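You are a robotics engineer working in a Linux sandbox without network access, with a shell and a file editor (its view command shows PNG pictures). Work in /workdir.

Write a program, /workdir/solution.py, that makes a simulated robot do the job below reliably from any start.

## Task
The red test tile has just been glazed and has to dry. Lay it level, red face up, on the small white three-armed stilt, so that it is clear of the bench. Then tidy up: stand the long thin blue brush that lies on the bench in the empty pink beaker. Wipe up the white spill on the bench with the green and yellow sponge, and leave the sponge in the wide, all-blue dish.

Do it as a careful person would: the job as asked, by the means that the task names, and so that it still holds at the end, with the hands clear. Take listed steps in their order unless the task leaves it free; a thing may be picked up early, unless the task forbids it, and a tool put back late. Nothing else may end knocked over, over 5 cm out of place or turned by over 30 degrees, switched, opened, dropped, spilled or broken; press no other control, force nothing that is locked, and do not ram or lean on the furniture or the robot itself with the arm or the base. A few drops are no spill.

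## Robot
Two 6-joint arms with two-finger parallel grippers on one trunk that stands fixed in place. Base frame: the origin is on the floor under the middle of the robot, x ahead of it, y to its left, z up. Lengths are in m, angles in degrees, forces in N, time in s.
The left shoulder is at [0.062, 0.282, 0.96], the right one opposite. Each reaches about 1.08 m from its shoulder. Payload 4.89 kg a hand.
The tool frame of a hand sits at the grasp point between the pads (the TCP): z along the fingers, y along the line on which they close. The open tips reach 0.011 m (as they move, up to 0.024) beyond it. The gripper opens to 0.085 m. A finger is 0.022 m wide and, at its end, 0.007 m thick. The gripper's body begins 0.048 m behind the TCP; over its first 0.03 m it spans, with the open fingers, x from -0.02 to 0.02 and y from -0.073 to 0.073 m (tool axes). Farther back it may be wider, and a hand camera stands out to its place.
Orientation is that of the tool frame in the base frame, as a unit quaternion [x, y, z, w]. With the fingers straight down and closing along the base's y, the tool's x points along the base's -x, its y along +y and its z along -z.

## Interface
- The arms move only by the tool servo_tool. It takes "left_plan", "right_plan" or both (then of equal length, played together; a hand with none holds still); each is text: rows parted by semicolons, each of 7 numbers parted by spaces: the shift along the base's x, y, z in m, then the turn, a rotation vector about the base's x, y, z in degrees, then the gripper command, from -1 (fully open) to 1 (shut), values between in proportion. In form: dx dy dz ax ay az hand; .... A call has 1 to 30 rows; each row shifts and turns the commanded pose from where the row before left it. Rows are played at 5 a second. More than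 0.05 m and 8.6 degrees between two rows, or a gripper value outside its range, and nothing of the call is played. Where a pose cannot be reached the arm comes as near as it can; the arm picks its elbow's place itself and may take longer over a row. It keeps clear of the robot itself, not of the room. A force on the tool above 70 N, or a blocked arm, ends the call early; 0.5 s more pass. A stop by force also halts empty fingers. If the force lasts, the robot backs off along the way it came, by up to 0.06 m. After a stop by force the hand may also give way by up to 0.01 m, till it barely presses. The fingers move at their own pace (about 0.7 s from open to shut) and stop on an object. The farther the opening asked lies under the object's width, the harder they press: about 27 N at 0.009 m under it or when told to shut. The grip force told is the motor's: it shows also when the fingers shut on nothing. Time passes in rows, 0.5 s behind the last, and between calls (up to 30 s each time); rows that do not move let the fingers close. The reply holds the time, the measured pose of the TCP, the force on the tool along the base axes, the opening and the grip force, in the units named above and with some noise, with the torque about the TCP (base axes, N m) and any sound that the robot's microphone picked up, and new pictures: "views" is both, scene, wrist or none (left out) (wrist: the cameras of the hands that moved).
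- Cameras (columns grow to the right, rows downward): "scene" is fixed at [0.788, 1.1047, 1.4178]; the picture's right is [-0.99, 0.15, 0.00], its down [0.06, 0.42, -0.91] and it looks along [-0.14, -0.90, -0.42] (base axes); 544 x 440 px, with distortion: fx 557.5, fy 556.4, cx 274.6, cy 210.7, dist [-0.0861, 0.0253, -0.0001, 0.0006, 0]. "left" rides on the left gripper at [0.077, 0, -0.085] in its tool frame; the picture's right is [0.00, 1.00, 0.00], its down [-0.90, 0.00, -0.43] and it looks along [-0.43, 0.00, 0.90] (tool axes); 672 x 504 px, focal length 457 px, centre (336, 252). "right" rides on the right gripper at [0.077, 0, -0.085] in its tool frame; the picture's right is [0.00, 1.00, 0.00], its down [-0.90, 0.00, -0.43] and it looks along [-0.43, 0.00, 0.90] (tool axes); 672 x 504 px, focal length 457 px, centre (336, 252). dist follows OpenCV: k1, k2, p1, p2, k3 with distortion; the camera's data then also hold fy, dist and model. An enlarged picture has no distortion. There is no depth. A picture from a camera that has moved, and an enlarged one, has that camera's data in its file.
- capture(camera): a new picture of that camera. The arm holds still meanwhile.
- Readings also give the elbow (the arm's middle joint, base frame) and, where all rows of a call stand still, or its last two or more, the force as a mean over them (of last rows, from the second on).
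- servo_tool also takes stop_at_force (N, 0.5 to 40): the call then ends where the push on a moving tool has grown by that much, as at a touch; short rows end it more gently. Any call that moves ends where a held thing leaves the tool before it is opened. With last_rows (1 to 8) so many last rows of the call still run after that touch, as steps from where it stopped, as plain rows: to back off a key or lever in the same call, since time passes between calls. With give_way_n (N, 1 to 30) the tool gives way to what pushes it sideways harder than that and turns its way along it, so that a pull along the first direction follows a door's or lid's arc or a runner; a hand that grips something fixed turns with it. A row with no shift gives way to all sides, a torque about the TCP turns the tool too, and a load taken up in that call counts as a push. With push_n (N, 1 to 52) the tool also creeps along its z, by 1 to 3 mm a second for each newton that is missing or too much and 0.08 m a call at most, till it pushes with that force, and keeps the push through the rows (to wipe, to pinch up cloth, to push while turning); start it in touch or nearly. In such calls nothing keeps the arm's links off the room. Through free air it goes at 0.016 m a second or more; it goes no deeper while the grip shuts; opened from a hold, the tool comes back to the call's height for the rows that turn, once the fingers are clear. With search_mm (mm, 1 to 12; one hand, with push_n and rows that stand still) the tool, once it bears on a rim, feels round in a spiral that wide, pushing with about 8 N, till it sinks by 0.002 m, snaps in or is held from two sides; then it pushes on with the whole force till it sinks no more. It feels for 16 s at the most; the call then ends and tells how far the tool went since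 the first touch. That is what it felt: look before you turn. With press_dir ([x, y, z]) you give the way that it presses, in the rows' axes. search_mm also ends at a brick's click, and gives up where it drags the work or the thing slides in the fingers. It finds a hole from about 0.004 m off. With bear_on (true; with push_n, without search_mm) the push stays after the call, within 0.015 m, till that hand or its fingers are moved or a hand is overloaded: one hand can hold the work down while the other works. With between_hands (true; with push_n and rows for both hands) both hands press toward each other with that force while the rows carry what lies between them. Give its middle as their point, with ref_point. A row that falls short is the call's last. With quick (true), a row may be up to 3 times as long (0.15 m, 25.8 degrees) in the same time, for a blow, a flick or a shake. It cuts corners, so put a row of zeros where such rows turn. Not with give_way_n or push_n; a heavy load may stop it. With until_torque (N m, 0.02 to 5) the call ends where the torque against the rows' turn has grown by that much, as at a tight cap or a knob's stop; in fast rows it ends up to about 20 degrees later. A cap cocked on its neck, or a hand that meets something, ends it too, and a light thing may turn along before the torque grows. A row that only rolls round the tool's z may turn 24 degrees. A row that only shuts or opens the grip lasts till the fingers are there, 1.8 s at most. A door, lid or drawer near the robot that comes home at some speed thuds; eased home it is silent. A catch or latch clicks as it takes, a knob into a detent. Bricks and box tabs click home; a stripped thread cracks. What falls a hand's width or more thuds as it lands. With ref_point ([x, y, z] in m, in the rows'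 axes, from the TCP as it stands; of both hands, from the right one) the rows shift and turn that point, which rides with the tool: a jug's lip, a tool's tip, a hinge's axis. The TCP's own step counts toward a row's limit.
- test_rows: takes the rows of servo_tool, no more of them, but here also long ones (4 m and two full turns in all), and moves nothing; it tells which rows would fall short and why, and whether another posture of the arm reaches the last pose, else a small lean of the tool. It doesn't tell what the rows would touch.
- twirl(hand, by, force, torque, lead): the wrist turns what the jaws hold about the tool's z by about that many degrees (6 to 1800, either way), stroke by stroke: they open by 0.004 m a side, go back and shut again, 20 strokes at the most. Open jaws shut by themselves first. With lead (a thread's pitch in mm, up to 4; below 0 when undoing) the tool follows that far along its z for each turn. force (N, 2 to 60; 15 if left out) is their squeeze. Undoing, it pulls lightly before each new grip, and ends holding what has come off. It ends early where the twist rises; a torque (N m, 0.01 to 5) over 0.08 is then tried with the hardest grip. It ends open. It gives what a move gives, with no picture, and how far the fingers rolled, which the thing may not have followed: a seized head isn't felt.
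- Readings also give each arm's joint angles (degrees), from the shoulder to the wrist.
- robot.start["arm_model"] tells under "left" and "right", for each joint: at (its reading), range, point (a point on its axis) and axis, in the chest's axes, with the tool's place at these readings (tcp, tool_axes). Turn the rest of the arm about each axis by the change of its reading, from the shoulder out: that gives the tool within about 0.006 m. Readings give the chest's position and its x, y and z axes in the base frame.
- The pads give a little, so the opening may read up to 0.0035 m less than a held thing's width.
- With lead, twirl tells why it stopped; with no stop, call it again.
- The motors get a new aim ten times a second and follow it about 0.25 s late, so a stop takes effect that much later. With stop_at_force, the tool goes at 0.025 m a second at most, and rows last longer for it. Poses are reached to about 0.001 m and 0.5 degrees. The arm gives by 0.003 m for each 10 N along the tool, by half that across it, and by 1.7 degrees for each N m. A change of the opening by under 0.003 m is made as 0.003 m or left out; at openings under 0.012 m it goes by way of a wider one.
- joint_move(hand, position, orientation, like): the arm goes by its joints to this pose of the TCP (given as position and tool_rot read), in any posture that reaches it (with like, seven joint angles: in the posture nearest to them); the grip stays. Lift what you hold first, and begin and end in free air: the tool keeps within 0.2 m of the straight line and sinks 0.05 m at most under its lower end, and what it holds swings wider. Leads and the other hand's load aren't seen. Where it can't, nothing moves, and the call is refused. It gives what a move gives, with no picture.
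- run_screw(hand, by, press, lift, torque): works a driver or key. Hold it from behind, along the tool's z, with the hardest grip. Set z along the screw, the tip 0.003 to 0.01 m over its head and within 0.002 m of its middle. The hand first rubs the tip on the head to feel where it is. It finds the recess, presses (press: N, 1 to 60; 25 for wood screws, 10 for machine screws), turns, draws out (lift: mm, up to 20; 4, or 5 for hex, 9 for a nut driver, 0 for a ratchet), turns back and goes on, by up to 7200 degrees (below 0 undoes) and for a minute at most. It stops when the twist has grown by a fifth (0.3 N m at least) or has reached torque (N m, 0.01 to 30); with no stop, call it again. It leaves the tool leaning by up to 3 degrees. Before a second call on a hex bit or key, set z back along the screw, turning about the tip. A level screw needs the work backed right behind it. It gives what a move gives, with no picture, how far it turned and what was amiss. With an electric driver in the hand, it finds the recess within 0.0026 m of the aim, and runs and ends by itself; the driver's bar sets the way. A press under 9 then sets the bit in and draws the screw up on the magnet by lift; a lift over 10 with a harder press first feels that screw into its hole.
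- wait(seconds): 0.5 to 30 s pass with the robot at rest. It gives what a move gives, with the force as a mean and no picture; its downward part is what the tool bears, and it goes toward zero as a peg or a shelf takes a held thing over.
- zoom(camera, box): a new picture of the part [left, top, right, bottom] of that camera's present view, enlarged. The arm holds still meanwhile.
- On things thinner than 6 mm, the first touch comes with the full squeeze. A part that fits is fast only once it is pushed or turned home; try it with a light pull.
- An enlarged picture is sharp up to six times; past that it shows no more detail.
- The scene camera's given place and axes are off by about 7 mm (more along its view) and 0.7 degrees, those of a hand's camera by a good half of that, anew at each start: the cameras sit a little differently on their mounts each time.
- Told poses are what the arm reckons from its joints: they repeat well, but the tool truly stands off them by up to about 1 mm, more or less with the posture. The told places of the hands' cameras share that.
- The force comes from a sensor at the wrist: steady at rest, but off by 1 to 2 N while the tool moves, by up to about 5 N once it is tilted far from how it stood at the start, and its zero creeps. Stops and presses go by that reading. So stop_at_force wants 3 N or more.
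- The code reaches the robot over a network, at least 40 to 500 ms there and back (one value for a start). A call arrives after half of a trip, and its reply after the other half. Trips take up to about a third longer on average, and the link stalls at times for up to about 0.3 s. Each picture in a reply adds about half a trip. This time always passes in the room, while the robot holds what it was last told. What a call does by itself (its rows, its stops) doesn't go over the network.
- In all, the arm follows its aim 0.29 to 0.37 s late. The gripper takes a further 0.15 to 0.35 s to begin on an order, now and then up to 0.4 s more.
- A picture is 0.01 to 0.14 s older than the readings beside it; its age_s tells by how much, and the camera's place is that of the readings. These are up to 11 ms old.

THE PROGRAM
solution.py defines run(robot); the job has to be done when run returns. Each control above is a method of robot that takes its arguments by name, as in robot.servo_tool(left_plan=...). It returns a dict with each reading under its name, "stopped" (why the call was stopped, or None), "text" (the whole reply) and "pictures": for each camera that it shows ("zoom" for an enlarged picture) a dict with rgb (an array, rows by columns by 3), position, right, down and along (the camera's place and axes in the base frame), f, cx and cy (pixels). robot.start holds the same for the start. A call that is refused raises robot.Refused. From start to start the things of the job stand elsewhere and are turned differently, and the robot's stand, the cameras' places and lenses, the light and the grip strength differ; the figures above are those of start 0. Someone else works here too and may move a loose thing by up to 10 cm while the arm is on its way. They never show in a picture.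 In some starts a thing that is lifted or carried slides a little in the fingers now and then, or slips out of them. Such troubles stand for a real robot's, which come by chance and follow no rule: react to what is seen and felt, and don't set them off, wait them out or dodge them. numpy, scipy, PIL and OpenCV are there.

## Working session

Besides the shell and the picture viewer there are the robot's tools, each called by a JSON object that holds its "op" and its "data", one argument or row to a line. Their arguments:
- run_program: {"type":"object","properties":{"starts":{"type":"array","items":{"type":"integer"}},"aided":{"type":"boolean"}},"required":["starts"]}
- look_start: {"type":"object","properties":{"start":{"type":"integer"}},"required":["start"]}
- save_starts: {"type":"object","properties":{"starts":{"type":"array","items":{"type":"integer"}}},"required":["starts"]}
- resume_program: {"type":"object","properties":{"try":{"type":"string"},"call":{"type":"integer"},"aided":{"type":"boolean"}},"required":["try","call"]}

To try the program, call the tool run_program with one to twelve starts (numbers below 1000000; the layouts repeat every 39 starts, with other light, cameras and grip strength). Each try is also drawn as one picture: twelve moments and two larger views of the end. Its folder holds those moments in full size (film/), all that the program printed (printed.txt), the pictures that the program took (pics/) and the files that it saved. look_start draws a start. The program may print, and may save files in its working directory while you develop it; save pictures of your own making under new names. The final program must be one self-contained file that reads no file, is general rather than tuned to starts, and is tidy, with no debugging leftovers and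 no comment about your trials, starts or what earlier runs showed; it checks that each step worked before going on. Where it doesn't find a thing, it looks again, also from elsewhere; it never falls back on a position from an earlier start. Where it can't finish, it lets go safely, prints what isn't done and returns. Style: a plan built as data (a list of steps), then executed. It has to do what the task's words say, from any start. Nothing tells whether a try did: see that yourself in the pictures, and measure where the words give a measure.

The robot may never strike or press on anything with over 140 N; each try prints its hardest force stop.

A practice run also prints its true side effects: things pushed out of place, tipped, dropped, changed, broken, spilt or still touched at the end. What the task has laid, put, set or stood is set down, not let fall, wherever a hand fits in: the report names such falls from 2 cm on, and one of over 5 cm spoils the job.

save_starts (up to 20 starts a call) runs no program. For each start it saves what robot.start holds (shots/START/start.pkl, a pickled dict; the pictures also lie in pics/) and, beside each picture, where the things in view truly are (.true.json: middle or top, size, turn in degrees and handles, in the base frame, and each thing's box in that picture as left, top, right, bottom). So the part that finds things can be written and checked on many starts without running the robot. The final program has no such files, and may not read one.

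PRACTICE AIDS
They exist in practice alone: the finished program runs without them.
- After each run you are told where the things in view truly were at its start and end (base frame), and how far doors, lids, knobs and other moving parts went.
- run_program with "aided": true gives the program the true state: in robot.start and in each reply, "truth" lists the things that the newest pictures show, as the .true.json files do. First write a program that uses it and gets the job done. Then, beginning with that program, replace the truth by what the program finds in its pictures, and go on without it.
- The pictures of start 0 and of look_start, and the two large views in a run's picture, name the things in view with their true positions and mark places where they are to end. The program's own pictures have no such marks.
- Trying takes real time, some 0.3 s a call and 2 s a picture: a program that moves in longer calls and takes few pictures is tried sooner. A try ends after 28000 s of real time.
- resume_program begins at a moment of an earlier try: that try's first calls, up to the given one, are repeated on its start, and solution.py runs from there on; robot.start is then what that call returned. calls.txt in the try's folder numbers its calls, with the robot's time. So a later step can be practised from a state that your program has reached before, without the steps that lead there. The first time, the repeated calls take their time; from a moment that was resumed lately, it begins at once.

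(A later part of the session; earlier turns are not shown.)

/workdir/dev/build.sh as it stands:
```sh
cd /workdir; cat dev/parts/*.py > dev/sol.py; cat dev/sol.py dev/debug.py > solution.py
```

{"op": "run_program", "data": {
  "starts": [27,66,105,144,183,222,28,67,106,145,184,223],
  "aided": true
}}

```text
start 27: the program ran to its end; ended at 49 s after 35 calls; force stops 0; side effects: clay sponge tipped; clay sponge is still touched; clay sponge was laid on the spill, not wiped over it; picture: runs/022_start27/film.png
truly, at the start (base frame, m): glaze test tile middle [0.659, 0.106, 0.884], turned 66.0 degrees; kiln stilt middle [0.806, 0.301, 0.884], turned -178.0 degrees; underglaze brush middle [0.916, 0.269, 0.884], turned 75.0 degrees; bisque beaker middle [0.727, 0.402, 0.932], turned 58.0 degrees; sponge middle [1.027, 0.073, 0.896]; stoneware dish middle [0.834, -0.326, 0.895], turned -89.0 degrees; powdered enamel plaque middle [0.689, 0.28, 0.882], turned -80.0 degrees; underglaze pan middle [0.719, -0.28, 0.89], turned -90.0 degrees
truly, at the end (base frame, m): glaze test tile middle [0.659, 0.106, 0.884], turned 66.0 degrees; kiln stilt middle [0.806, 0.301, 0.884], turned -178.0 degrees; underglaze brush middle [0.916, 0.269, 0.884], turned 75.0 degrees; bisque beaker middle [0.727, 0.402, 0.932], turned 58.0 degrees; sponge middle [0.983, 0.107, 0.921]; stoneware dish middle [0.834, -0.326, 0.895], turned -89.0 degrees; tile press ram middle [1.015, 0.2, 1.009], slid to -0.0 (shut 0.0, open 0.06); clay extruder ram middle [1.01, -0.08, 1.156], slid to -0.0 (shut 0.0, open 0.075); clay bench cloths drawer middle [0.756, 0.221, 0.76], slid to 0.0 (shut 0.0, open 0.317); powdered enamel plaque middle [0.689, 0.28, 0.882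], turned -80.0 degrees; tile press lever middle [0.993, 0.158, 1.233], turned to -0.0 degrees (shut 0.0, open 70.0); clay bench tools drawer middle [0.756, 0.221, 0.65], slid to 0.0 (shut 0.0, open 0.317); clay bench stamps drawer middle [0.756, -0.221, 0.76], slid to 0.0 (shut 0.0, open 0.317); underglaze pan middle [0.719, -0.28, 0.89], turned -90.0 degrees; banding wheel top middle [1.02, 0.47, 0.96], turned to -0.0 degrees (shut 0.0, open 360.0); clay slug middle [0.63, -0.45, 0.902], turned -90.0 degrees
truly, parts that move: tile press ram slides from 0 (shut) to 60 (open) mm: -0 at the start, -0 to -0 on the way, -0 at the end; clay extruder ram slides from 0 (shut) to 75 (open) mm: -0 at the start, -0 to -0 on the way, -0 at the end; tile press lever turns from 0 (shut) to 70 (open) degrees: -0 at the start, -0 to -0 on the way, -0 at the end; clay bench cloths drawer slides from 0 (shut) to 317 (open) mm: 0 at the start, 0 to 0 on the way, 0 at the end; banding wheel top turns from 0 (shut) to 360 (open) degrees: -0 at the start, -0 to -0 on the way, -0 at the end; clay bench tools drawer slides from 0 (shut) to 317 (open) mm: 0 at the start, 0 to 0 on the way, 0 at the end; clay bench stamps drawer slides from 0 (shut) to 317 (open) mm: 0 at the start, 0 to 0 on the way, 0 at the end; clay extruder lever turns from 0 (shut) to 70 (open) degrees: -0 at the start, -0 to -0 on the way, -0 at the end

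start 66: the program ran to its end; ended at 44 s after 31 calls; force stops 0; side effects: clay sponge was laid on the spill, not wiped over it; picture: runs/022_start66/film.png
truly, at the start (base frame, m): glaze test tile middle [0.659, 0.106, 0.884], turned 66.0 degrees; kiln stilt middle [0.806, 0.301, 0.884], turned -178.0 degrees; underglaze brush middle [0.916, 0.269, 0.884], turned 75.0 degrees; bisque beaker middle [0.727, 0.402, 0.932], turned 58.0 degrees; sponge middle [1.027, 0.073, 0.896]; stoneware dish middle [0.834, -0.326, 0.895], turned -89.0 degrees; powdered enamel plaque middle [0.689, 0.28, 0.882], turned -80.0 degrees; underglaze pan middle [0.719, -0.28, 0.89], turned -90.0 degrees
truly, at the end (base frame, m): glaze test tile middle [0.659, 0.106, 0.884], turned 66.0 degrees; kiln stilt middle [0.806, 0.301, 0.884], turned -178.0 degrees; underglaze brush middle [0.916, 0.269, 0.884], turned 75.0 degrees; bisque beaker middle [0.727, 0.402, 0.932], turned 58.0 degrees; sponge middle [1.028, 0.072, 0.897]; stoneware dish middle [0.834, -0.326, 0.895], turned -89.0 degrees; tile press ram middle [1.015, 0.2, 1.009], slid to -0.0 (shut 0.0, open 0.06); clay bench cloths drawer middle [0.756, 0.221, 0.76], slid to 0.0 (shut 0.0, open 0.317); clay extruder ram middle [1.01, -0.08, 1.156], slid to -0.0 (shut 0.0, open 0.075); powdered enamel plaque middle [0.689, 0.28, 0.882], turned -80.0 degrees; tile press lever middle [0.993, 0.158, 1.233], turned to -0.0 degrees (shut 0.0, open 70.0); clay bench tools drawer middle [0.756, 0.221, 0.65], slid to 0.0 (shut 0.0, open 0.317); clay bench stamps drawer middle [0.756, -0.221, 0.76], slid to 0.0 (shut 0.0, open 0.317); underglaze pan middle [0.719, -0.28, 0.89], turned -90.0 degrees;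 clay slug middle [0.63, -0.45, 0.902], turned -90.0 degrees; banding wheel top middle [1.02, 0.47, 0.96], turned to -0.0 degrees (shut 0.0, open 360.0)
truly, parts that move: tile press ram slides from 0 (shut) to 60 (open) mm: -0 at the start, -0 to -0 on the way, -0 at the end; clay extruder ram slides from 0 (shut) to 75 (open) mm: -0 at the start, -0 to -0 on the way, -0 at the end; tile press lever turns from 0 (shut) to 70 (open) degrees: -0 at the start, -0 to -0 on the way, -0 at the end; clay bench cloths drawer slides from 0 (shut) to 317 (open) mm: 0 at the start, 0 to 0 on the way, 0 at the end; clay bench tools drawer slides from 0 (shut) to 317 (open) mm: 0 at the start, 0 to 0 on the way, 0 at the end; clay bench stamps drawer slides from 0 (shut) to 317 (open) mm: 0 at the start, 0 to 0 on the way, 0 at the end; banding wheel top turns from 0 (shut) to 360 (open) degrees: -0 at the start, -0 to -0 on the way, -0 at the end; clay extruder lever turns from 0 (shut) to 70 (open) degrees: -0 at the start, -0 to -0 on the way, -0 at the end

start 105: the program ran to its end; ended at 58 s after 37 calls; force stops 0; side effects: clay sponge was laid on the spill, not wiped over it; picture: runs/022_start105/film.png
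truly, at the start (base frame, m): glaze test tile middle [0.659, 0.106, 0.884], turned 66.0 degrees; kiln stilt middle [0.806, 0.301, 0.884], turned -178.0 degrees; underglaze brush middle [0.916, 0.269, 0.884], turned 75.0 degrees; bisque beaker middle [0.727, 0.402, 0.932], turned 58.0 degrees; sponge middle [1.027, 0.073, 0.896]; stoneware dish middle [0.834, -0.326, 0.895], turned -89.0 degrees
truly, at the end (base frame, m): glaze test tile middle [0.659, 0.106, 0.884], turned 66.0 degrees; kiln stilt middle [0.806, 0.301, 0.884], turned -178.0 degrees; underglaze brush middle [0.916, 0.269, 0.884], turned 75.0 degrees; bisque beaker middle [0.727, 0.402, 0.932], turned 58.0 degrees; sponge middle [1.03, 0.07, 0.896]; stoneware dish middle [0.834, -0.326, 0.895], turned -89.0 degrees; powdered enamel plaque middle [0.689, 0.28, 0.882], turned -80.0 degrees; clay bench cloths drawer middle [0.756, 0.221, 0.76], slid to 0.0 (shut 0.0, open 0.317); tile press ram middle [1.015, 0.2, 1.009], slid to -0.0 (shut 0.0, open 0.06); clay bench stamps drawer middle [0.756, -0.221, 0.76], slid to 0.0 (shut 0.0, open 0.317); clay bench tools drawer middle [0.756, 0.221, 0.65], slid to 0.0 (shut 0.0, open 0.317); underglaze pan middle [0.719, -0.28, 0.89], turned -90.0 degrees; clay extruder ram middle [1.01, -0.08, 1.156], slid to -0.0 (shut 0.0, open 0.075); tile press lever middle [0.993, 0.158, 1.233], turned to -0.0 degrees (shut 0.0, open 70.0); clay bench tests drawer middle [0.756, -0.221, 0.65], slid to 0.0 (shut 0.0, open 0.317); clay slug middle [0.63, -0.45, 0.902], turned -90.0 degrees
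truly, parts that move: tile press ram slides from 0 (shut) to 60 (open) mm: -0 at the start, -0 to -0 on the way, -0 at the end; clay extruder ram slides from 0 (shut) to 75 (open) mm: -0 at the start, -0 to -0 on the way, -0 at the end; tile press lever turns from 0 (shut) to 70 (open) degrees: -0 at the start, -0 to -0 on the way, -0 at the end; clay bench cloths drawer slides from 0 (shut) to 317 (open) mm: 0 at the start, 0 to 0 on the way, 0 at the end; banding wheel top turns from 0 (shut) to 360 (open) degrees: -0 at the start, -0 to -0 on the way, -0 at the end; clay bench tools drawer slides from 0 (shut) to 317 (open) mm: 0 at the start, 0 to 0 on the way, 0 at the end; clay bench stamps drawer slides from 0 (shut) to 317 (open) mm: 0 at the start, 0 to 0 on the way, 0 at the end; clay extruder lever turns from 0 (shut) to 70 (open) degrees: -0 at the start, -0 to -0 on the way, -0 at the end

start 144: the program ran to its end; ended at 42 s after 30 calls; force stops 0; side effects: clay sponge was laid on the spill, not wiped over it; picture: runs/022_start144/film.png
truly, at the start (base frame, m): glaze test tile middle [0.659, 0.106, 0.884], turned 66.0 degrees; kiln stilt middle [0.806, 0.301, 0.884], turned -178.0 degrees; underglaze brush middle [0.916, 0.269, 0.884], turned 75.0 degrees; bisque beaker middle [0.727, 0.402, 0.932], turned 58.0 degrees; sponge middle [1.027, 0.073, 0.896]; stoneware dish middle [0.834, -0.326, 0.895], turned -89.0 degrees; powdered enamel plaque middle [0.689, 0.28, 0.882], turned -80.0 degrees; underglaze pan middle [0.719, -0.28, 0.89], turned -90.0 degrees
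truly, at the end (base frame, m): glaze test tile middle [0.659, 0.106, 0.884], turned 66.0 degrees; kiln stilt middle [0.806, 0.301, 0.884], turned -178.0 degrees; underglaze brush middle [0.916, 0.269, 0.884], turned 75.0 degrees; bisque beaker middle [0.727, 0.402, 0.932], turned 58.0 degrees; sponge middle [1.025, 0.072, 0.896]; stoneware dish middle [0.834, -0.326, 0.895], turned -89.0 degrees; tile press ram middle [1.015, 0.2, 1.009], slid to -0.0 (shut 0.0, open 0.06); clay extruder ram middle [1.01, -0.08, 1.156], slid to -0.0 (shut 0.0, open 0.075); clay bench cloths drawer middle [0.756, 0.221, 0.76], slid to 0.0 (shut 0.0, open 0.317); tile press lever middle [0.993, 0.158, 1.233], turned to -0.0 degrees (shut 0.0, open 70.0); powdered enamel plaque middle [0.689, 0.28, 0.882], turned -80.0 degrees; clay bench stamps drawer middle [0.756, -0.221, 0.76], slid to 0.0 (shut 0.0, open 0.317); clay bench tools drawer middle [0.756, 0.221, 0.65], slid to 0.0 (shut 0.0, open 0.317); underglaze pan middle [0.719, -0.28, 0.89], turned -90.0 degrees; clay extruder lever middle [1.001, -0.122, 1.328], turned to -0.0 degrees (shut 0.0, open 70.0); clay slug middle [0.63, -0.45, 0.902], turned -90.0 degrees
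truly, parts that move: tile press ram slides from 0 (shut) to 60 (open) mm: -0 at the start, -0 to -0 on the way, -0 at the end; clay extruder ram slides from 0 (shut) to 75 (open) mm: -0 at the start, -0 to -0 on the way, -0 at the end; tile press lever turns from 0 (shut) to 70 (open) degrees: -0 at the start, -0 to -0 on the way, -0 at the end; clay bench cloths drawer slides from 0 (shut) to 317 (open) mm: 0 at the start, 0 to 0 on the way, 0 at the end; clay bench stamps drawer slides from 0 (shut) to 317 (open) mm: 0 at the start, 0 to 0 on the way, 0 at the end; banding wheel top turns from 0 (shut) to 360 (open) degrees: -0 at the start, -0 to -0 on the way, -0 at the end; clay bench tools drawer slides from 0 (shut) to 317 (open) mm: 0 at the start, 0 to 0 on the way, 0 at the end; clay extruder lever turns from 0 (shut) to 70 (open) degrees: -0 at the start, -0 to -0 on the way, -0 at the end

start 183: the program ran to its end; ended at 42 s after 29 calls; force stops 0; side effects: clay sponge was laid on the spill, not wiped over it; picture: runs/022_start183/film.png
truly, at the start (base frame, m): glaze test tile middle [0.659, 0.106, 0.884], turned 66.0 degrees; kiln stilt middle [0.806, 0.301, 0.884], turned -178.0 degrees; underglaze brush middle [0.916, 0.269, 0.884], turned 75.0 degrees; bisque beaker middle [0.727, 0.402, 0.932], turned 58.0 degrees; sponge middle [1.027, 0.073, 0.896]; stoneware dish middle [0.834, -0.326, 0.895], turned -89.0 degrees
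truly, at the end (base frame, m): glaze test tile middle [0.659, 0.106, 0.884], turned 66.0 degrees; kiln stilt middle [0.806, 0.301, 0.884], turned -178.0 degrees; underglaze brush middle [0.916, 0.269, 0.884], turned 75.0 degrees; bisque beaker middle [0.727, 0.402, 0.932], turned 58.0 degrees; sponge middle [1.028, 0.071, 0.897]; stoneware dish middle [0.834, -0.326, 0.895], turned -89.0 degrees; tile press ram middle [1.015, 0.2, 1.009], slid to -0.0 (shut 0.0, open 0.06); clay extruder ram middle [1.01, -0.08, 1.156], slid to -0.0 (shut 0.0, open 0.075); clay bench cloths drawer middle [0.756, 0.221, 0.76], slid to 0.0 (shut 0.0, open 0.317); powdered enamel plaque middle [0.689, 0.28, 0.882], turned -80.0 degrees; tile press lever middle [0.993, 0.158, 1.233], turned to -0.0 degrees (shut 0.0, open 70.0); clay bench tools drawer middle [0.756, 0.221, 0.65], slid to 0.0 (shut 0.0, open 0.317); clay bench stamps drawer middle [0.756, -0.221, 0.76], slid to 0.0 (shut 0.0, open 0.317); underglaze pan middle [0.719, -0.28, 0.89], turned -90.0 degrees; clay slug middle [0.63, -0.45, 0.902], turned -90.0 degrees; banding wheel top middle [1.02, 0.47, 0.96], turned to -0.0 degrees (shut 0.0, open 360.0)
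truly, parts that move: tile press ram slides from 0 (shut) to 60 (open) mm: -0 at the start, -0 to -0 on the way, -0 at the end; clay extruder ram slides from 0 (shut) to 75 (open) mm: -0 at the start, -0 to -0 on the way, -0 at the end; tile press lever turns from 0 (shut) to 70 (open) degrees: -0 at the start, -0 to -0 on the way, -0 at the end; clay bench cloths drawer slides from 0 (shut) to 317 (open) mm: 0 at the start, 0 to 0 on the way, 0 at the end; clay bench tools drawer slides from 0 (shut) to 317 (open) mm: 0 at the start, 0 to 0 on the way, 0 at the end; clay bench stamps drawer slides from 0 (shut) to 317 (open) mm: 0 at the start, 0 to 0 on the way, 0 at the end; banding wheel top turns from 0 (shut) to 360 (open) degrees: -0 at the start, -0 to -0 on the way, -0 at the end; clay extruder lever turns from 0 (shut) to 70 (open) degrees: -0 at the start, -0 to -0 on the way, -0 at the end

start 222: the program ran to its end; ended at 65 s after 47 calls; force stops 0; side effects: clay sponge was laid on the spill, not wiped over it; picture: runs/022_start222/film.png
truly, at the start (base frame, m): glaze test tile middle [0.659, 0.106, 0.884], turned 66.0 degrees; kiln stilt middle [0.806, 0.301, 0.884], turned -178.0 degrees; underglaze brush middle [0.916, 0.269, 0.884], turned 75.0 degrees; bisque beaker middle [0.727, 0.402, 0.932], turned 58.0 degrees; sponge middle [1.027, 0.073, 0.896]; stoneware dish middle [0.834, -0.326, 0.895], turned -89.0 degrees; powdered enamel plaque middle [0.689, 0.28, 0.882], turned -80.0 degrees
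truly, at the end (base frame, m): glaze test tile middle [0.659, 0.106, 0.884], turned 66.0 degrees; kiln stilt middle [0.806, 0.301, 0.884], turned -178.0 degrees; underglaze brush middle [0.916, 0.269, 0.884], turned 75.0 degrees; bisque beaker middle [0.727, 0.402, 0.932], turned 58.0 degrees; sponge middle [1.026, 0.072, 0.896]; stoneware dish middle [0.834, -0.326, 0.895], turned -89.0 degrees; powdered enamel plaque middle [0.689, 0.28, 0.882], turned -80.0 degrees; clay bench cloths drawer middle [0.756, 0.221, 0.76], slid to 0.0 (shut 0.0, open 0.317); tile press ram middle [1.015, 0.2, 1.009], slid to -0.0 (shut 0.0, open 0.06); clay bench stamps drawer middle [0.756, -0.221, 0.76], slid to 0.0 (shut 0.0, open 0.317); underglaze pan middle [0.719, -0.28, 0.89], turned -90.0 degrees; clay bench tools drawer middle [0.756, 0.221, 0.65], slid to 0.0 (shut 0.0, open 0.317); clay extruder ram middle [1.01, -0.08, 1.156], slid to -0.0 (shut 0.0, open 0.075); tile press lever middle [0.993, 0.158, 1.233], turned to -0.0 degrees (shut 0.0, open 70.0); clay bench tests drawer middle [0.756, -0.221, 0.65], slid to 0.0 (shut 0.0, open 0.317); clay slug middle [0.63, -0.45, 0.902], turned -90.0 degrees
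truly, parts that move: tile press ram slides from 0 (shut) to 60 (open) mm: -0 at the start, -0 to -0 on the way, -0 at the end; clay extruder ram slides from 0 (shut) to 75 (open) mm: -0 at the start, -0 to -0 on the way, -0 at the end; tile press lever turns from 0 (shut) to 70 (open) degrees: -0 at the start, -0 to -0 on the way, -0 at the end; clay bench cloths drawer slides from 0 (shut) to 317 (open) mm: 0 at the start, 0 to 0 on the way, 0 at the end; banding wheel top turns from 0 (shut) to 360 (open) degrees: -0 at the start, -0 to -0 on the way, -0 at the end; clay bench tools drawer slides from 0 (shut) to 317 (open) mm: 0 at the start, 0 to 0 on the way, 0 at the end; clay bench stamps drawer slides from 0 (shut) to 317 (open) mm: 0 at the start, 0 to 0 on the way, 0 at the end; clay bench tests drawer slides from 0 (shut) to 317 (open) mm: 0 at the start, 0 to 0 on the way, 0 at the end

start 28: the program ran to its end; ended at 48 s after 32 calls; force stops 0; side effects: clay sponge was laid on the spill, not wiped over it; picture: runs/022_start28/film.png
truly, at the start (base frame, m): glaze test tile middle [0.415, -0.012, 0.884], turned -159.0 degrees; kiln stilt middle [0.344, 0.071, 0.884], turned 77.0 degrees; underglaze brush middle [0.548, 0.124, 0.884], turned 69.0 degrees; bisque beaker middle [0.452, 0.448, 0.932], turned 86.0 degrees; sponge middle [0.852, -0.023, 0.896]; stoneware dish middle [0.62, -0.34, 0.895], turned 5.0 degrees; tile press lever middle [0.743, 0.058, 1.233], turned to -0.0 degrees (shut 0.0, open 70.0); clay extruder ram middle [0.76, -0.18, 1.156], slid to -0.0 (shut 0.0, open 0.075); powdered enamel plaque middle [0.45, 0.18, 0.882], turned -80.0 degrees; tile press ram middle [0.765, 0.1, 1.009], slid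 to -0.0 (shut 0.0, open 0.06); underglaze pan middle [0.48, -0.38, 0.89], turned -90.0 degrees
truly, at the end (base frame, m): glaze test tile middle [0.415, -0.012, 0.884], turned -159.0 degrees; kiln stilt middle [0.344, 0.071, 0.884], turned 77.0 degrees; underglaze brush middle [0.548, 0.124, 0.884], turned 69.0 degrees; bisque beaker middle [0.452, 0.448, 0.932], turned 86.0 degrees; sponge middle [0.851, -0.024, 0.896]; stoneware dish middle [0.62, -0.34, 0.895], turned 5.0 degrees; tile press ram middle [0.765, 0.1, 1.009], slid to -0.0 (shut 0.0, open 0.06); clay extruder ram middle [0.76, -0.18, 1.156], slid to -0.0 (shut 0.0, open 0.075); tile press lever middle [0.743, 0.058, 1.233], turned to -0.0 degrees (shut 0.0, open 70.0); clay bench cloths drawer middle [0.506, 0.121, 0.76], slid to 0.0 (shut 0.0, open 0.317); powdered enamel plaque middle [0.45, 0.18, 0.882], turned -80.0 degrees; clay slug middle [0.38, -0.55, 0.902], turned -90.0 degrees; underglaze pan middle [0.48, -0.38, 0.89], turned -90.0 degrees; clay scrap middle [0.45, -0.65, 0.907], turned -90.0 degrees; clay bench stamps drawer middle [0.506, -0.321, 0.76], slid to 0.0 (shut 0.0, open 0.317); clay bench tools drawer middle [0.506, 0.121, 0.65], slid to 0.0 (shut 0.0, open 0.317)
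truly, parts that move: tile press lever turns from 0 (shut) to 70 (open) degrees: -0 at the start, -0 to -0 on the way, -0 at the end; clay extruder ram slides from 0 (shut) to 75 (open) mm: -0 at the start, -0 to -0 on the way, -0 at the end; tile press ram slides from 0 (shut) to 60 (open) mm: -0 at the start, -0 to -0 on the way, -0 at the end; clay bench cloths drawer slides from 0 (shut) to 317 (open) mm: 0 at the start, 0 to 0 on the way, 0 at the end; banding wheel top turns from 0 (shut) to 360 (open) degrees: -0 at the start, -0 to -0 on the way, -0 at the end; clay bench tools drawer slides from 0 (shut) to 317 (open) mm: 0 at the start, 0 to 0 on the way, 0 at the end; clay bench stamps drawer slides from 0 (shut) to 317 (open) mm: 0 at the start, 0 to 0 on the way, 0 at the end

start 67: the program ran to its end; ended at 62 s after 36 calls; force stops 0; side effects: clay sponge was laid on the spill, not wiped over it; picture: runs/022_start67/film.png
truly, at the start (base frame, m): glaze test tile middle [0.415, -0.012, 0.884], turned -159.0 degrees; kiln stilt middle [0.344, 0.071, 0.884], turned 77.0 degrees; underglaze brush middle [0.548, 0.124, 0.884], turned 69.0 degrees; bisque beaker middle [0.452, 0.448, 0.932], turned 86.0 degrees; sponge middle [0.852, -0.023, 0.896]; stoneware dish middle [0.62, -0.34, 0.895], turned 5.0 degrees; clay extruder ram middle [0.76, -0.18, 1.156], slid to -0.0 (shut 0.0, open 0.075); clay extruder lever middle [0.751, -0.222, 1.328], turned to -0.0 degrees (shut 0.0, open 70.0); tile press lever middle [0.743, 0.058, 1.233], turned to -0.0 degrees (shut 0.0, open 70.0); underglaze pan middle [0.48, -0.38, 0.89], turned -90.0 degrees; powdered enamel plaque middle [0.45, 0.18, 0.882], turned -80.0 degrees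; tile press ram middle [0.765, 0.1, 1.009], slid to -0.0 (shut 0.0, open 0.06)
truly, at the end (base frame, m): glaze test tile middle [0.415, -0.012, 0.884], turned -159.0 degrees; kiln stilt middle [0.344, 0.071, 0.884], turned 77.0 degrees; underglaze brush middle [0.548, 0.124, 0.884], turned 69.0 degrees; bisque beaker middle [0.452, 0.448, 0.932], turned 86.0 degrees; sponge middle [0.842, -0.031, 0.896]; stoneware dish middle [0.62, -0.34, 0.895], turned 5.0 degrees; tile press ram middle [0.765, 0.1, 1.009], slid to -0.0 (shut 0.0, open 0.06); clay extruder ram middle [0.76, -0.18, 1.156], slid to -0.0 (shut 0.0, open 0.075); tile press lever middle [0.743, 0.058, 1.233], turned to -0.0 degrees (shut 0.0, open 70.0); powdered enamel plaque middle [0.45, 0.18, 0.882], turned -80.0 degrees; clay slug middle [0.38, -0.55, 0.902], turned -90.0 degrees; clay bench stamps drawer middle [0.506, -0.321, 0.76], slid to 0.0 (shut 0.0, open 0.317); underglaze pan middle [0.48, -0.38, 0.89], turned -90.0 degrees; clay scrap middle [0.45, -0.65, 0.907], turned -90.0 degrees; banding wheel top middle [0.77, 0.37, 0.96], turned to -0.0 degrees (shut 0.0, open 360.0); banding wheel middle [0.77, 0.37, 0.915], turned -90.0 degrees
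truly, parts that move: clay extruder ram slides from 0 (shut) to 75 (open) mm: -0 at the start, -0 to -0 on the way, -0 at the end; clay extruder lever turns from 0 (shut) to 70 (open) degrees: -0 at the start, -0 to -0 on the way, -0 at the end; tile press lever turns from 0 (shut) to 70 (open) degrees: -0 at the start, -0 to -0 on the way, -0 at the end; tile press ram slides from 0 (shut) to 60 (open) mm: -0 at the start, -0 to -0 on the way, -0 at the end; clay bench cloths drawer slides from 0 (shut) to 317 (open) mm: 0 at the start, 0 to 0 on the way, 0 at the end; banding wheel top turns from 0 (shut) to 360 (open) degrees: -0 at the start, -0 to -0 on the way, -0 at the end; clay bench stamps drawer slides from 0 (shut) to 317 (open) mm: 0 at the start, 0 to 0 on the way, 0 at the end

start 106: the program ran to its end; ended at 59 s after 33 calls; force stops 0; side effects: clay sponge was laid on the spill, not wiped over it; picture: runs/022_start106/film.png
truly, at the start (base frame, m): glaze test tile middle [0.415, -0.012, 0.884], turned -159.0 degrees; kiln stilt middle [0.344, 0.071, 0.884], turned 77.0 degrees; underglaze brush middle [0.548, 0.124, 0.884], turned 69.0 degrees; bisque beaker middle [0.452, 0.448, 0.932], turned 86.0 degrees; sponge middle [0.852, -0.023, 0.896]; stoneware dish middle [0.62, -0.34, 0.895], turned 4.0 degrees; clay extruder lever middle [0.751, -0.222, 1.328], turned to -0.0 degrees (shut 0.0, open 70.0); clay extruder ram middle [0.76, -0.18, 1.156], slid to -0.0 (shut 0.0, open 0.075); tile press lever middle [0.743, 0.058, 1.233], turned to -0.0 degrees (shut 0.0, open 70.0); powdered enamel plaque middle [0.45, 0.18, 0.882], turned -80.0 degrees; underglaze pan middle [0.48, -0.38, 0.89], turned -90.0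 degrees
truly, at the end (base frame, m): glaze test tile middle [0.415, -0.012, 0.884], turned -159.0 degrees; kiln stilt middle [0.344, 0.071, 0.884], turned 77.0 degrees; underglaze brush middle [0.548, 0.124, 0.884], turned 69.0 degrees; bisque beaker middle [0.452, 0.448, 0.932], turned 86.0 degrees; sponge middle [0.851, -0.024, 0.899]; stoneware dish middle [0.62, -0.34, 0.895], turned 4.0 degrees; tile press ram middle [0.765, 0.1, 1.009], slid to -0.0 (shut 0.0, open 0.06); powdered enamel plaque middle [0.45, 0.18, 0.882], turned -80.0 degrees; clay extruder ram middle [0.76, -0.18, 1.156], slid to -0.0 (shut 0.0, open 0.075); clay bench stamps drawer middle [0.506, -0.321, 0.76], slid to 0.0 (shut 0.0, open 0.317); underglaze pan middle [0.48, -0.38, 0.89], turned -90.0 degrees; clay slug middle [0.38, -0.55, 0.902], turned -90.0 degrees; tile press lever middle [0.743, 0.058, 1.233], turned to -0.0 degrees (shut 0.0, open 70.0); clay scrap middle [0.45, -0.65, 0.907], turned -90.0 degrees; clay bench tests drawer middle [0.506, -0.321, 0.65], slid to 0.0 (shut 0.0, open 0.317)
truly, parts that move: clay extruder lever turns from 0 (shut) to 70 (open) degrees: -0 at the start, -0 to -0 on the way, -0 at the end; clay extruder ram slides from 0 (shut) to 75 (open) mm: -0 at the start, -0 to -0 on the way, -0 at the end; tile press lever turns from 0 (shut) to 70 (open) degrees: -0 at the start, -0 to -0 on the way, -0 at the end; tile press ram slides from 0 (shut) to 60 (open) mm: -0 at the start, -0 to -0 on the way, -0 at the end; clay bench cloths drawer slides from 0 (shut) to 317 (open) mm: 0 at the start, 0 to 0 on the way, 0 at the end; banding wheel top turns from 0 (shut) to 360 (open) degrees: -0 at the start, -0 to -0 on the way, -0 at the end;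 clay bench stamps drawer slides from 0 (shut) to 317 (open) mm: 0 at the start, 0 to 0 on the way, 0 at the end; clay bench tests drawer slides from 0 (shut) to 317 (open) mm: 0 at the start, 0 to 0 on the way, 0 at the end

start 145: the program ran to its end; ended at 62 s after 38 calls; force stops 0; side effects: clay sponge tipped; clay sponge was laid on the spill, not wiped over it; picture: runs/022_start145/film.png
truly, at the start (base frame, m): glaze test tile middle [0.415, -0.012, 0.884], turned -159.0 degrees; kiln stilt middle [0.344, 0.071, 0.884], turned 77.0 degrees; underglaze brush middle [0.548, 0.124, 0.884], turned 69.0 degrees; bisque beaker middle [0.452, 0.448, 0.932], turned 86.0 degrees; sponge middle [0.852, -0.023, 0.896]; stoneware dish middle [0.62, -0.34, 0.895], turned 5.0 degrees; tile press lever middle [0.743, 0.058, 1.233], turned to -0.0 degrees (shut 0.0, open 70.0); powdered enamel plaque middle [0.45, 0.18, 0.882], turned -80.0 degrees; tile press ram middle [0.765, 0.1, 1.009], slid to -0.0 (shut 0.0, open 0.06); banding wheel top middle [0.77, 0.37, 0.96], turned to -0.0 degrees (shut 0.0, open 360.0); clay extruder lever middle [0.751, -0.222, 1.328], turned to -0.0 degrees (shut 0.0, open 70.0); banding wheel middle [0.77, 0.37, 0.915], turned -90.0 degrees; clay extruder ram middle [0.76, -0.18, 1.156], slid to -0.0 (shut 0.0, open 0.075)
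truly, at the end (base frame, m): glaze test tile middle [0.415, -0.012, 0.884], turned -159.0 degrees; kiln stilt middle [0.344, 0.071, 0.884], turned 77.0 degrees; underglaze brush middle [0.548, 0.124, 0.884], turned 69.0 degrees; bisque beaker middle [0.452, 0.448, 0.932], turned 86.0 degrees; sponge middle [0.692, -0.015, 0.901]; stoneware dish middle [0.62, -0.34, 0.895], turned 5.0 degrees; tile press ram middle [0.765, 0.1, 1.009], slid to -0.0 (shut 0.0, open 0.06); powdered enamel plaque middle [0.45, 0.18, 0.882], turned -80.0 degrees; clay extruder ram middle [0.76, -0.18, 1.156], slid to -0.0 (shut 0.0, open 0.075); clay bench stamps drawer middle [0.506, -0.321, 0.76], slid to 0.0 (shut 0.0, open 0.317); underglaze pan middle [0.48, -0.38, 0.89], turned -90.0 degrees; clay slug middle [0.38, -0.55, 0.902], turned -90.0 degrees; tile press lever middle [0.743, 0.058, 1.233], turned to -0.0 degrees (shut 0.0, open 70.0); clay scrap middle [0.45, -0.65, 0.907], turned -90.0 degrees; clay bench tests drawer middle [0.506, -0.321, 0.65], slid to 0.0 (shut 0.0, open 0.317)
truly, parts that move: tile press lever turns from 0 (shut) to 70 (open) degrees: -0 at the start, -0 to -0 on the way, -0 at the end; tile press ram slides from 0 (shut) to 60 (open) mm: -0 at the start, -0 to -0 on the way, -0 at the end; banding wheel top turns from 0 (shut) to 360 (open) degrees: -0 at the start, -0 to -0 on the way, -0 at the end; clay extruder lever turns from 0 (shut) to 70 (open) degrees: -0 at the start, -0 to -0 on the way, -0 at the end; clay extruder ram slides from 0 (shut) to 75 (open) mm: -0 at the start, -0 to -0 on the way, -0 at the end; clay bench cloths drawer slides from 0 (shut) to 317 (open) mm: 0 at the start, 0 to 0 on the way, 0 at the end; clay bench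 tools drawer slides from 0 (shut) to 317 (open) mm: 0 at the start, 0 to 0 on the way, 0 at the end; clay bench stamps drawer slides from 0 (shut) to 317 (open) mm: 0 at the start, 0 to 0 on the way, 0 at the end

start 184: the program ran to its end; ended at 78 s after 46 calls; force stops 0; side effects: clay sponge tipped; clay sponge was laid on the spill, not wiped over it; picture: runs/022_start184/film.png
truly, at the start (base frame, m): glaze test tile middle [0.415, -0.012, 0.884], turned -159.0 degrees; kiln stilt middle [0.344, 0.071, 0.884], turned 77.0 degrees; underglaze brush middle [0.548, 0.124, 0.884], turned 69.0 degrees; bisque beaker middle [0.452, 0.448, 0.932], turned 86.0 degrees; sponge middle [0.852, -0.023, 0.896]; stoneware dish middle [0.62, -0.34, 0.895], turned 5.0 degrees; tile press lever middle [0.743, 0.058, 1.233], turned to -0.0 degrees (shut 0.0, open 70.0); powdered enamel plaque middle [0.45, 0.18, 0.882], turned -80.0 degrees; tile press ram middle [0.765, 0.1, 1.009], slid to -0.0 (shut 0.0, open 0.06); banding wheel top middle [0.77, 0.37, 0.96], turned to -0.0 degrees (shut 0.0, open 360.0); clay extruder lever middle [0.751, -0.222, 1.328], turned to -0.0 degrees (shut 0.0, open 70.0); banding wheel middle [0.77, 0.37, 0.915], turned -90.0 degrees; clay extruder ram middle [0.76, -0.18, 1.156], slid to -0.0 (shut 0.0, open 0.075)
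truly, at the end (base frame, m): glaze test tile middle [0.415, -0.012, 0.884], turned -159.0 degrees; kiln stilt middle [0.344, 0.071, 0.884], turned 77.0 degrees; underglaze brush middle [0.548, 0.124, 0.884], turned 69.0 degrees; bisque beaker middle [0.452, 0.448, 0.932], turned 86.0 degrees; sponge middle [0.772, -0.012, 0.918]; stoneware dish middle [0.62, -0.34, 0.895], turned 5.0 degrees; tile press ram middle [0.765, 0.1, 1.009], slid to -0.0 (shut 0.0, open 0.06); powdered enamel plaque middle [0.45, 0.18, 0.882], turned -80.0 degrees; clay extruder ram middle [0.76, -0.18, 1.156], slid to -0.0 (shut 0.0, open 0.075); clay bench stamps drawer middle [0.506, -0.321, 0.76], slid to 0.0 (shut 0.0, open 0.317); tile press lever middle [0.743, 0.058, 1.233], turned to -0.0 degrees (shut 0.0, open 70.0); underglaze pan middle [0.48, -0.38, 0.89], turned -90.0 degrees; clay slug middle [0.38, -0.55, 0.902], turned -90.0 degrees; clay scrap middle [0.45, -0.65, 0.907], turned -90.0 degrees
truly, parts that move: tile press lever turns from 0 (shut) to 70 (open) degrees: -0 at the start, -0 to -0 on the way, -0 at the end; tile press ram slides from 0 (shut) to 60 (open) mm: -0 at the start, -0 to -0 on the way, -0 at the end; banding wheel top turns from 0 (shut) to 360 (open) degrees: -0 at the start, -0 to -0 on the way, -0 at the end; clay extruder lever turns from 0 (shut) to 70 (open) degrees: -0 at the start, -0 to -0 on the way, -0 at the end; clay extruder ram slides from 0 (shut) to 75 (open) mm: -0 at the start, -0 to -0 on the way, -0 at the end; clay bench cloths drawer slides from 0 (shut) to 317 (open) mm: 0 at the start, 0 to 0 on the way, 0 at the end; clay bench tools drawer slides from 0 (shut) to 317 (open) mm: 0 at the start, 0 to 0 on the way, 0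 at the end; clay bench stamps drawer slides from 0 (shut) to 317 (open) mm: 0 at the start, 0 to 0 on the way, 0 at the end

start 223: the program ran to its end; ended at 56 s after 36 calls; force stops 0; side effects: clay sponge was laid on the spill, not wiped over it; picture: runs/022_start223/film.png
truly, at the start (base frame, m): glaze test tile middle [0.415, -0.012, 0.884], turned -159.0 degrees; kiln stilt middle [0.344, 0.071, 0.884], turned 77.0 degrees; underglaze brush middle [0.548, 0.124, 0.884], turned 69.0 degrees; bisque beaker middle [0.452, 0.448, 0.932], turned 86.0 degrees; sponge middle [0.852, -0.023, 0.896]; stoneware dish middle [0.62, -0.34, 0.895], turned 5.0 degrees; tile press lever middle [0.743, 0.058, 1.233], turned to -0.0 degrees (shut 0.0, open 70.0); powdered enamel plaque middle [0.45, 0.18, 0.882], turned -80.0 degrees; tile press ram middle [0.765, 0.1, 1.009], slid to -0.0 (shut 0.0, open 0.06); clay extruder lever middle [0.751, -0.222, 1.328], turned to -0.0 degrees (shut 0.0, open 70.0); clay extruder ram middle [0.76, -0.18, 1.156], slid to -0.0 (shut 0.0, open 0.075)
truly, at the end (base frame, m): glaze test tile middle [0.415, -0.012, 0.884], turned -159.0 degrees; kiln stilt middle [0.344, 0.071, 0.884], turned 77.0 degrees; underglaze brush middle [0.548, 0.124, 0.884], turned 69.0 degrees; bisque beaker middle [0.452, 0.448, 0.932], turned 86.0 degrees; sponge middle [0.847, -0.024, 0.897]; stoneware dish middle [0.62, -0.34, 0.895], turned 5.0 degrees; tile press ram middle [0.765, 0.1, 1.009], slid to -0.0 (shut 0.0, open 0.06); powdered enamel plaque middle [0.45, 0.18, 0.882], turned -80.0 degrees; clay extruder ram middle [0.76, -0.18, 1.156], slid to -0.0 (shut 0.0, open 0.075); clay bench stamps drawer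 middle [0.506, -0.321, 0.76], slid to 0.0 (shut 0.0, open 0.317); underglaze pan middle [0.48, -0.38, 0.89], turned -90.0 degrees; clay slug middle [0.38, -0.55, 0.902], turned -90.0 degrees; tile press lever middle [0.743, 0.058, 1.233], turned to -0.0 degrees (shut 0.0, open 70.0); clay scrap middle [0.45, -0.65, 0.907], turned -90.0 degrees
truly, parts that move: tile press lever turns from 0 (shut) to 70 (open) degrees: -0 at the start, -0 to -0 on the way, -0 at the end; tile press ram slides from 0 (shut) to 60 (open) mm: -0 at the start, -0 to -0 on the way, -0 at the end; clay extruder lever turns from 0 (shut) to 70 (open) degrees: -0 at the start, -0 to -0 on the way, -0 at the end; clay extruder ram slides from 0 (shut) to 75 (open) mm: -0 at the start, -0 to -0 on the way, -0 at the end; clay bench cloths drawer slides from 0 (shut) to 317 (open) mm: 0 at the start, 0 to 0 on the way, 0 at the end; banding wheel top turns from 0 (shut) to 360 (open) degrees: -0 at the start, -0 to -0 on the way, -0 at the end; clay bench tools drawer slides from 0 (shut) to 317 (open) mm: 0 at the start, 0 to 0 on the way, 0 at the end; clay bench stamps drawer slides from 0 (shut) to 317 (open) mm: 0 at the start, 0 to 0 on the way, 0 at the end
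```

```bash
cd /workdir; sh dev/build.sh; for s in 27 66 105 144 183 222 28 67 106 145 184 223; do grep -v -e layout -e sight -e calls -e STOPPED runs/022_start$s/log.txt | sed -e 's/^\[[0-9]*\] //' -e 's/\.0\b//g' | cut -c1-70 | tr '\n' '|' ; echo; echo; done
```

```text
S 0 ((0.085, 1.012, 0.068, 0.911, -11.8, 30, 8), 0.006)|in [-0, 0, 1] 0.0852 0.3 [-1.5, 0.8, 2.7]|shut [-1, 1, 7] 0.0223 19.1 [-2.9, 2.9, 10.6]|2 [-18, -0, 3] 0.0187 20.4 [4.6, 2.2, 13.7]|3 [-30, -1, 2] 0.0168 15.9 [6.5, 1.4, 13.7]|4 [-41, -2, 1] 0.0108 12.2 [1.9, 2.4, 12.7]|5 [-49, -2, 1] 0.01 11.2 [3.4, 1.8, 9.9]|6 [-61, -3, -0] 0.0072 2.7 [1.3, 0.4, 7]|7 [-70, -2, 0] 0.0032 1.1 [2, 0.9, 4]|8 [-80, -4, 0] 0.0032 0.3 [3.2, 1.2, 3.7]|9 [-89, -4, 2] 0.0029 0 [3.8, 2.1, 2.6]|10 [-98, -3, 3] 0.0065 1.6 [5.4, 1.9, 3.2]|stopped in row 3 (left hand): the held thing left the tool; the comman|

S 1 ((0.085, 1.01, 0.068, 0.912, -11.8, 50, 16), 0.006)|in [-0, -0, 1] 0.0853 0.2 [-0.7, -2, 1.4]|shut [-1, -0, 7] 0.0151 18.7 [-2.1, -3, 9.4]|2 [-17, 0, 3] 0.0151 18.8 [5, -1.7, 12]|3 [-31, -4, 3] 0.0092 26.9 [2.3, -4.8, 12.5]|4 [-40, -1, 2] 0.0115 15.9 [3, -4.5, 13]|5 [-49, -2, 2] 0.0111 15 [5.1, -1.7, 12.3]|6 [-60, -2, -1] 0.0084 9.1 [2.4, -2.7, 8.8]|7 [-70, -4, -0] 0.0067 2.8 [1.9, -2.2, 5]|8 [-81, -3, -0] 0.0061 0 [-0.2, -2.2, 1.2]|stopped in row 3 (left hand): the held thing left the tool; the comman|

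S 2 ((0.085, 1.012, 0.068, 0.911, -11.8, 30, 8), 0.014)|in [0, 1, 1] 0.0852 0.5 [-1.3, -0.3, 2.2]|shut [1, 2, 8] 0.0192 26.3 [-2.8, 2.3, 10.9]|2 [-18, 0, 4] 0.0187 21.7 [6.6, 2.8, 14.1]|3 [-28, -1, 3] 0.0187 20.8 [9.9, 4.1, 15.7]|4 [-42, -3, 1] 0.0163 11.5 [3.3, 2.5, 13.8]|5 [-49, -2, -0] 0.0156 9.4 [4.6, 3.6, 11.3]|6 [-61, -3, -1] 0.0149 4.5 [4.1, 2.8, 7.2]|7 [-70, -4, -1] 0.0139 1.5 [2.7, 0.5, 5.2]|eased [-70, -3, 2] 0.0221 1.3 [1.8, -0.1, 2.1]|light [-70, -3, 1] 0.0401 0.2 [0.9, -0.5, 1.8]|None|end [-221, -13, -3] 0.0401 0.1 [3.7, -1, 5]|

S 3 ((0.07, 1.007, 0.059, 0.915, 33.2, 25, -20), 0.006)|in [-1, 0, 1] 0.0704 0.2 [-2.5, 0.8, 2.5]|shut [-0, 2, 4] 0.0123 25.4 [-6.2, 5.4, 8]|2 [-18, 0, 4] 0.0108 19.3 [0.5, 6.7, 10.2]|3 [-29, 0, 1] 0.0097 14.6 [4.8, 9.4, 9.7]|4 [-39, -1, 1] 0.0092 14.2 [6.6, 8.7, 8.4]|5 [-50, -2, 1] 0.0084 11 [8.6, 9, 7.4]|6 [-62, -5, -1] 0.0064 1.3 [3.3, 5.3, 3.6]|7 [-72, -6, 1] 0.0059 0.1 [-1.9, 1.2, 1.9]|stopped in row 2 (left hand): the held thing left the tool; the comman|

S 4 ((0.085, 1.004, 0.062, 0.909, -11.8, 45, 8), 0.006)|in [-1, -0, 0] 0.0853 0 [-1.5, -0.1, 3.2]|shut [-0, 1, 5] 0.0172 23.6 [-2.8, 5.6, 8.9]|2 [-17, 1, 2] 0.0169 22.5 [5.4, 6, 8.9]|3 [-30, -1, 2] 0.0151 18.5 [7.8, 6, 8.9]|4 [-41, -2, 2] 0.014 15.6 [7.4, 5.9, 9.3]|5 [-52, -5, 0] 0.0073 3.9 [1.7, 1.9, 7]|6 [-60, -3, 0] 0.0068 3.5 [2.3, 0.7, 5.3]|7 [-70, -3, 0] 0.0057 0.4 [1.4, 0.6, 2.3]|stopped in row 3 (left hand): the held thing left the tool; the comman|

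S 5 ((0.085, 1.012, 0.068, 0.911, -11.8, 30, 8), 0)|in [-1, 1, 0] 0.0851 0.6 [-1.5, -1, 3.3]|shut [-1, 1, 7] 0.0216 20.7 [-3.3, 2.4, 12.1]|2 [-18, 1, 3] 0.0187 22.5 [5.8, 2.2, 14.9]|3 [-30, -1, 3] 0.0143 20.9 [5.8, 2, 16.3]|4 [-40, -2, 2] 0.0141 19.9 [6.4, 2.6, 16.2]|5 [-52, -4, 1] 0.0064 14.3 [1.7, 0, 14.5]|6 [-60, -3, -1] 0.0011 8 [1.3, -0.2, 10.5]|7 [-69, -2, -1] 0.0009 7.1 [5.1, 0.4, 7.6]|8 [-79, -3, 1] 0.0009 7.4 [6.7, 1.8, 5.7]|9 [-89, -4, 1] 0.0009 7.2 [7.4, 2.5, 4.5]|10 [-99, -4, 3] 0.0009 7.4 [9.4, 2.7, 4.2]|11 [-109, -4, 2] 0.0009 7.2 [12.3, 3.4, 4.1]|12 [-119, -5, 2] 0.0009 7.3 [15.4, 4.8, 4.6]|eased [-120, -4, 1] 0.022 0 [-0.2, -0.3, 1]|light [-120, -4, 1] 0.04 0.1 [-0.1, -0.6, 0.9]|None|end [-224, -15, -2] 0.04 0.1 [-0.3, -0.3, 1.3]|

S 0 ((0.085, 0.828, -0.034, 0.912, -14.1, 45, 16), 0.006)|in [1, 0, -1] 0.0851 0.1 [0.1, 0.4, -0.9]|shut [0, 2, 2] 0.0152 37.5 [-1.1, 3.1, 5.1]|2 [-17, -1, 4] 0.0106 25.6 [7.6, 1.3, 7.4]|3 [-29, -0, 3] 0.0099 25.6 [10.1, 3.3, 10.2]|4 [-41, -3, 2] 0.0092 21.4 [8.6, 3, 11.2]|5 [-52, -3, -1] 0.002 38.5 [4.3, 0, 6.5]|6 [-59, -3, -0] 0.0069 5.3 [4.6, -0.5, 2.4]|7 [-69, -2, 1] 0.0069 5 [5.6, 1.1, 1.6]|8 [-82, -6, 1] 0.0056 0.1 [0.9, 0, -1.1]|stopped in row 3 (left hand): the held thing left the tool; the comman|

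S 1 ((0.085, 0.84, -0.033, 0.91, -9.1, 50, 12), 0.016)|in [-1, 1, -1] 0.0852 0.2 [-0.4, 1.6, 0.3]|shut [-2, 1, 5] 0.0192 19 [-1.4, 2, 8.6]|2 [-16, 1, 4] 0.0192 19.2 [8.4, 3.8, 12.1]|3 [-27, 0, 4] 0.0196 19.2 [14.5, 5.9, 15.5]|4 [-40, -1, 4] 0.0192 19.1 [18, 7.7, 18.4]|5 [-49, -1, 4] 0.0196 19.1 [20.6, 8.6, 20.6]|6 [-63, -4, 0] 0.018 13 [10.9, 6.4, 19]|7 [-69, -3, -1] 0.0176 11.7 [13, 6.9, 14.6]|8 [-79, -2, -1] 0.0172 10.1 [16.7, 9.6, 11.9]|9 [-91, -6, 0] 0.0172 6.6 [12.7, 7.5, 7.7]|10 [-104, -8, -3] 0.0156 0 [0.7, 1.5, -0.9]|stopped in row 2 (left hand): the held thing left the tool; the comman|

S 2 ((0.085, 0.832, -0.038, 0.909, -9.1, 45, 8), 0.006)|in [0, -1, 1] 0.0852 0.1 [-1.1, -1.1, 2.3]|shut [0, -1, 8] 0.0148 20.2 [-3, 0.4, 12.4]|2 [-17, 0, 6] 0.0112 26.2 [6.8, 1.4, 18.1]|3 [-28, 0, 6] 0.0112 26 [13.3, 3.8, 23.9]|4 [-38, -1, 5] 0.0116 28 [15.4, 7.2, 29.5]|5 [-55, -6, -2] 0.008 11.1 [1.9, 0.9, 22.6]|eased [-56, -7, 3] 0.0224 0.2 [-0.2, -0.9, 3.3]|light [-56, -7, 2] 0.0405 0 [-0.5, -1.3, 2.7]|None|end [-216, -9, -7] 0.0388 1.9 [11.2, -3.8, 21.8]|

S 3 ((0.085, 0.84, -0.033, 0.91, -9.1, 50, 12), 0.006)|in [-1, -2, -0] 0.0851 0.1 [-2.7, 0.3, 2.7]|shut [-2, -1, 5] 0.0209 17 [-4.1, 1.3, 11.6]|2 [-16, -0, 4] 0.0172 22.5 [6.8, 1.9, 15.3]|3 [-28, -0, 4] 0.0172 21.7 [11.7, 2.2, 17.4]|4 [-38, -1, 4] 0.0172 21.7 [16.4, 4.6, 20.1]|5 [-49, -2, 5] 0.0176 22.3 [19.9, 7.4, 25]|6 [-62, -3, 4] 0.0176 22.3 [15.4, 5.5, 29.8]|7 [-77, -8, -2] 0.0103 14.2 [-3.7, -2.1, 22.5]|eased [-77, -10, 4] 0.0224 2.1 [-3.4, -0.5, 6]|light [-78, -10, 6] 0.0405 0.7 [-2.5, -0.1, 4.3]|None|end [-214, -6, -11] 0.0405 3.6 [7.8, -1.5, 19.9]|

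S 4 ((0.085, 0.832, -0.038, 0.909, -9.1, 45, 8), 0)|in [-1, -0, -0] 0.0851 0.1 [0.2, -3.8, 3]|shut [-2, 1, 5] 0.0182 26.7 [-1.2, -0.2, 10.4]|2 [-17, 0, 3] 0.0172 23.9 [8.4, 2.2, 13.5]|3 [-28, 0, 3] 0.0168 23.3 [12.5, 4.5, 13.6]|4 [-42, -4, 2] 0.0073 27 [6.1, 0.5, 13.5]|5 [-49, -3, 1] 0.0073 26.7 [9.3, 0.4, 11.3]|6 [-61, -4, -1] 0.0033 19.8 [6.9, -1.3, 8.9]|7 [-69, -3, 2] 0.0033 19.8 [9.2, -0.5, 6.4]|8 [-79, -2, 1] 0.0033 19.6 [13.1, 1.4, 5.4]|9 [-89, -3, 2] 0.0033 19.3 [16.6, 3, 4.5]|10 [-99, -4, 2] 0.0026 19.4 [20.1, 4.5, 4.2]|11 [-116, -10, 2] 0.0023 17.8 [2.8, -3.3, 4.7]|eased [-116, -10, 1] 0.0224 0.1 [2.1, -1.9, 3.8]|light [-117, -9, 1] 0.0383 0 [1.4, -3.4, 2.1]|None|end [-221, -11, -1] 0.0383 0 [2, -3.6, 1.3]|

S 5 ((0.085, 0.84, -0.033, 0.91, -9.1, 50, 12), 0)|in [-1, 1, 1] 0.0851 0.4 [-1.4, 0.7, 1.3]|shut [-1, 2, 5] 0.0217 23.2 [-3.6, 3.2, 8.4]|2 [-16, 1, 4] 0.015 25.1 [8.6, 2.9, 14.4]|3 [-27, 1, 4] 0.015 25.6 [15.1, 5.4, 17.3]|4 [-39, -2, 4] 0.015 24.8 [17.7, 6.2, 22]|5 [-52, -4, 3] 0.0119 14.8 [6.3, -0.6, 19.1]|6 [-63, -5, -1] 0.0063 23.3 [3.9, -1.2, 17.1]|eased [-61, -5, 6] 0.0224 0.7 [1.1, 0, 4.8]|light [-61, -5, 7] 0.0403 0.2 [0, -0.4, 4.4]|None|end [-221, -11, -11] 0.0403 2.6 [5.8, -1.4, 15.2]|
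```

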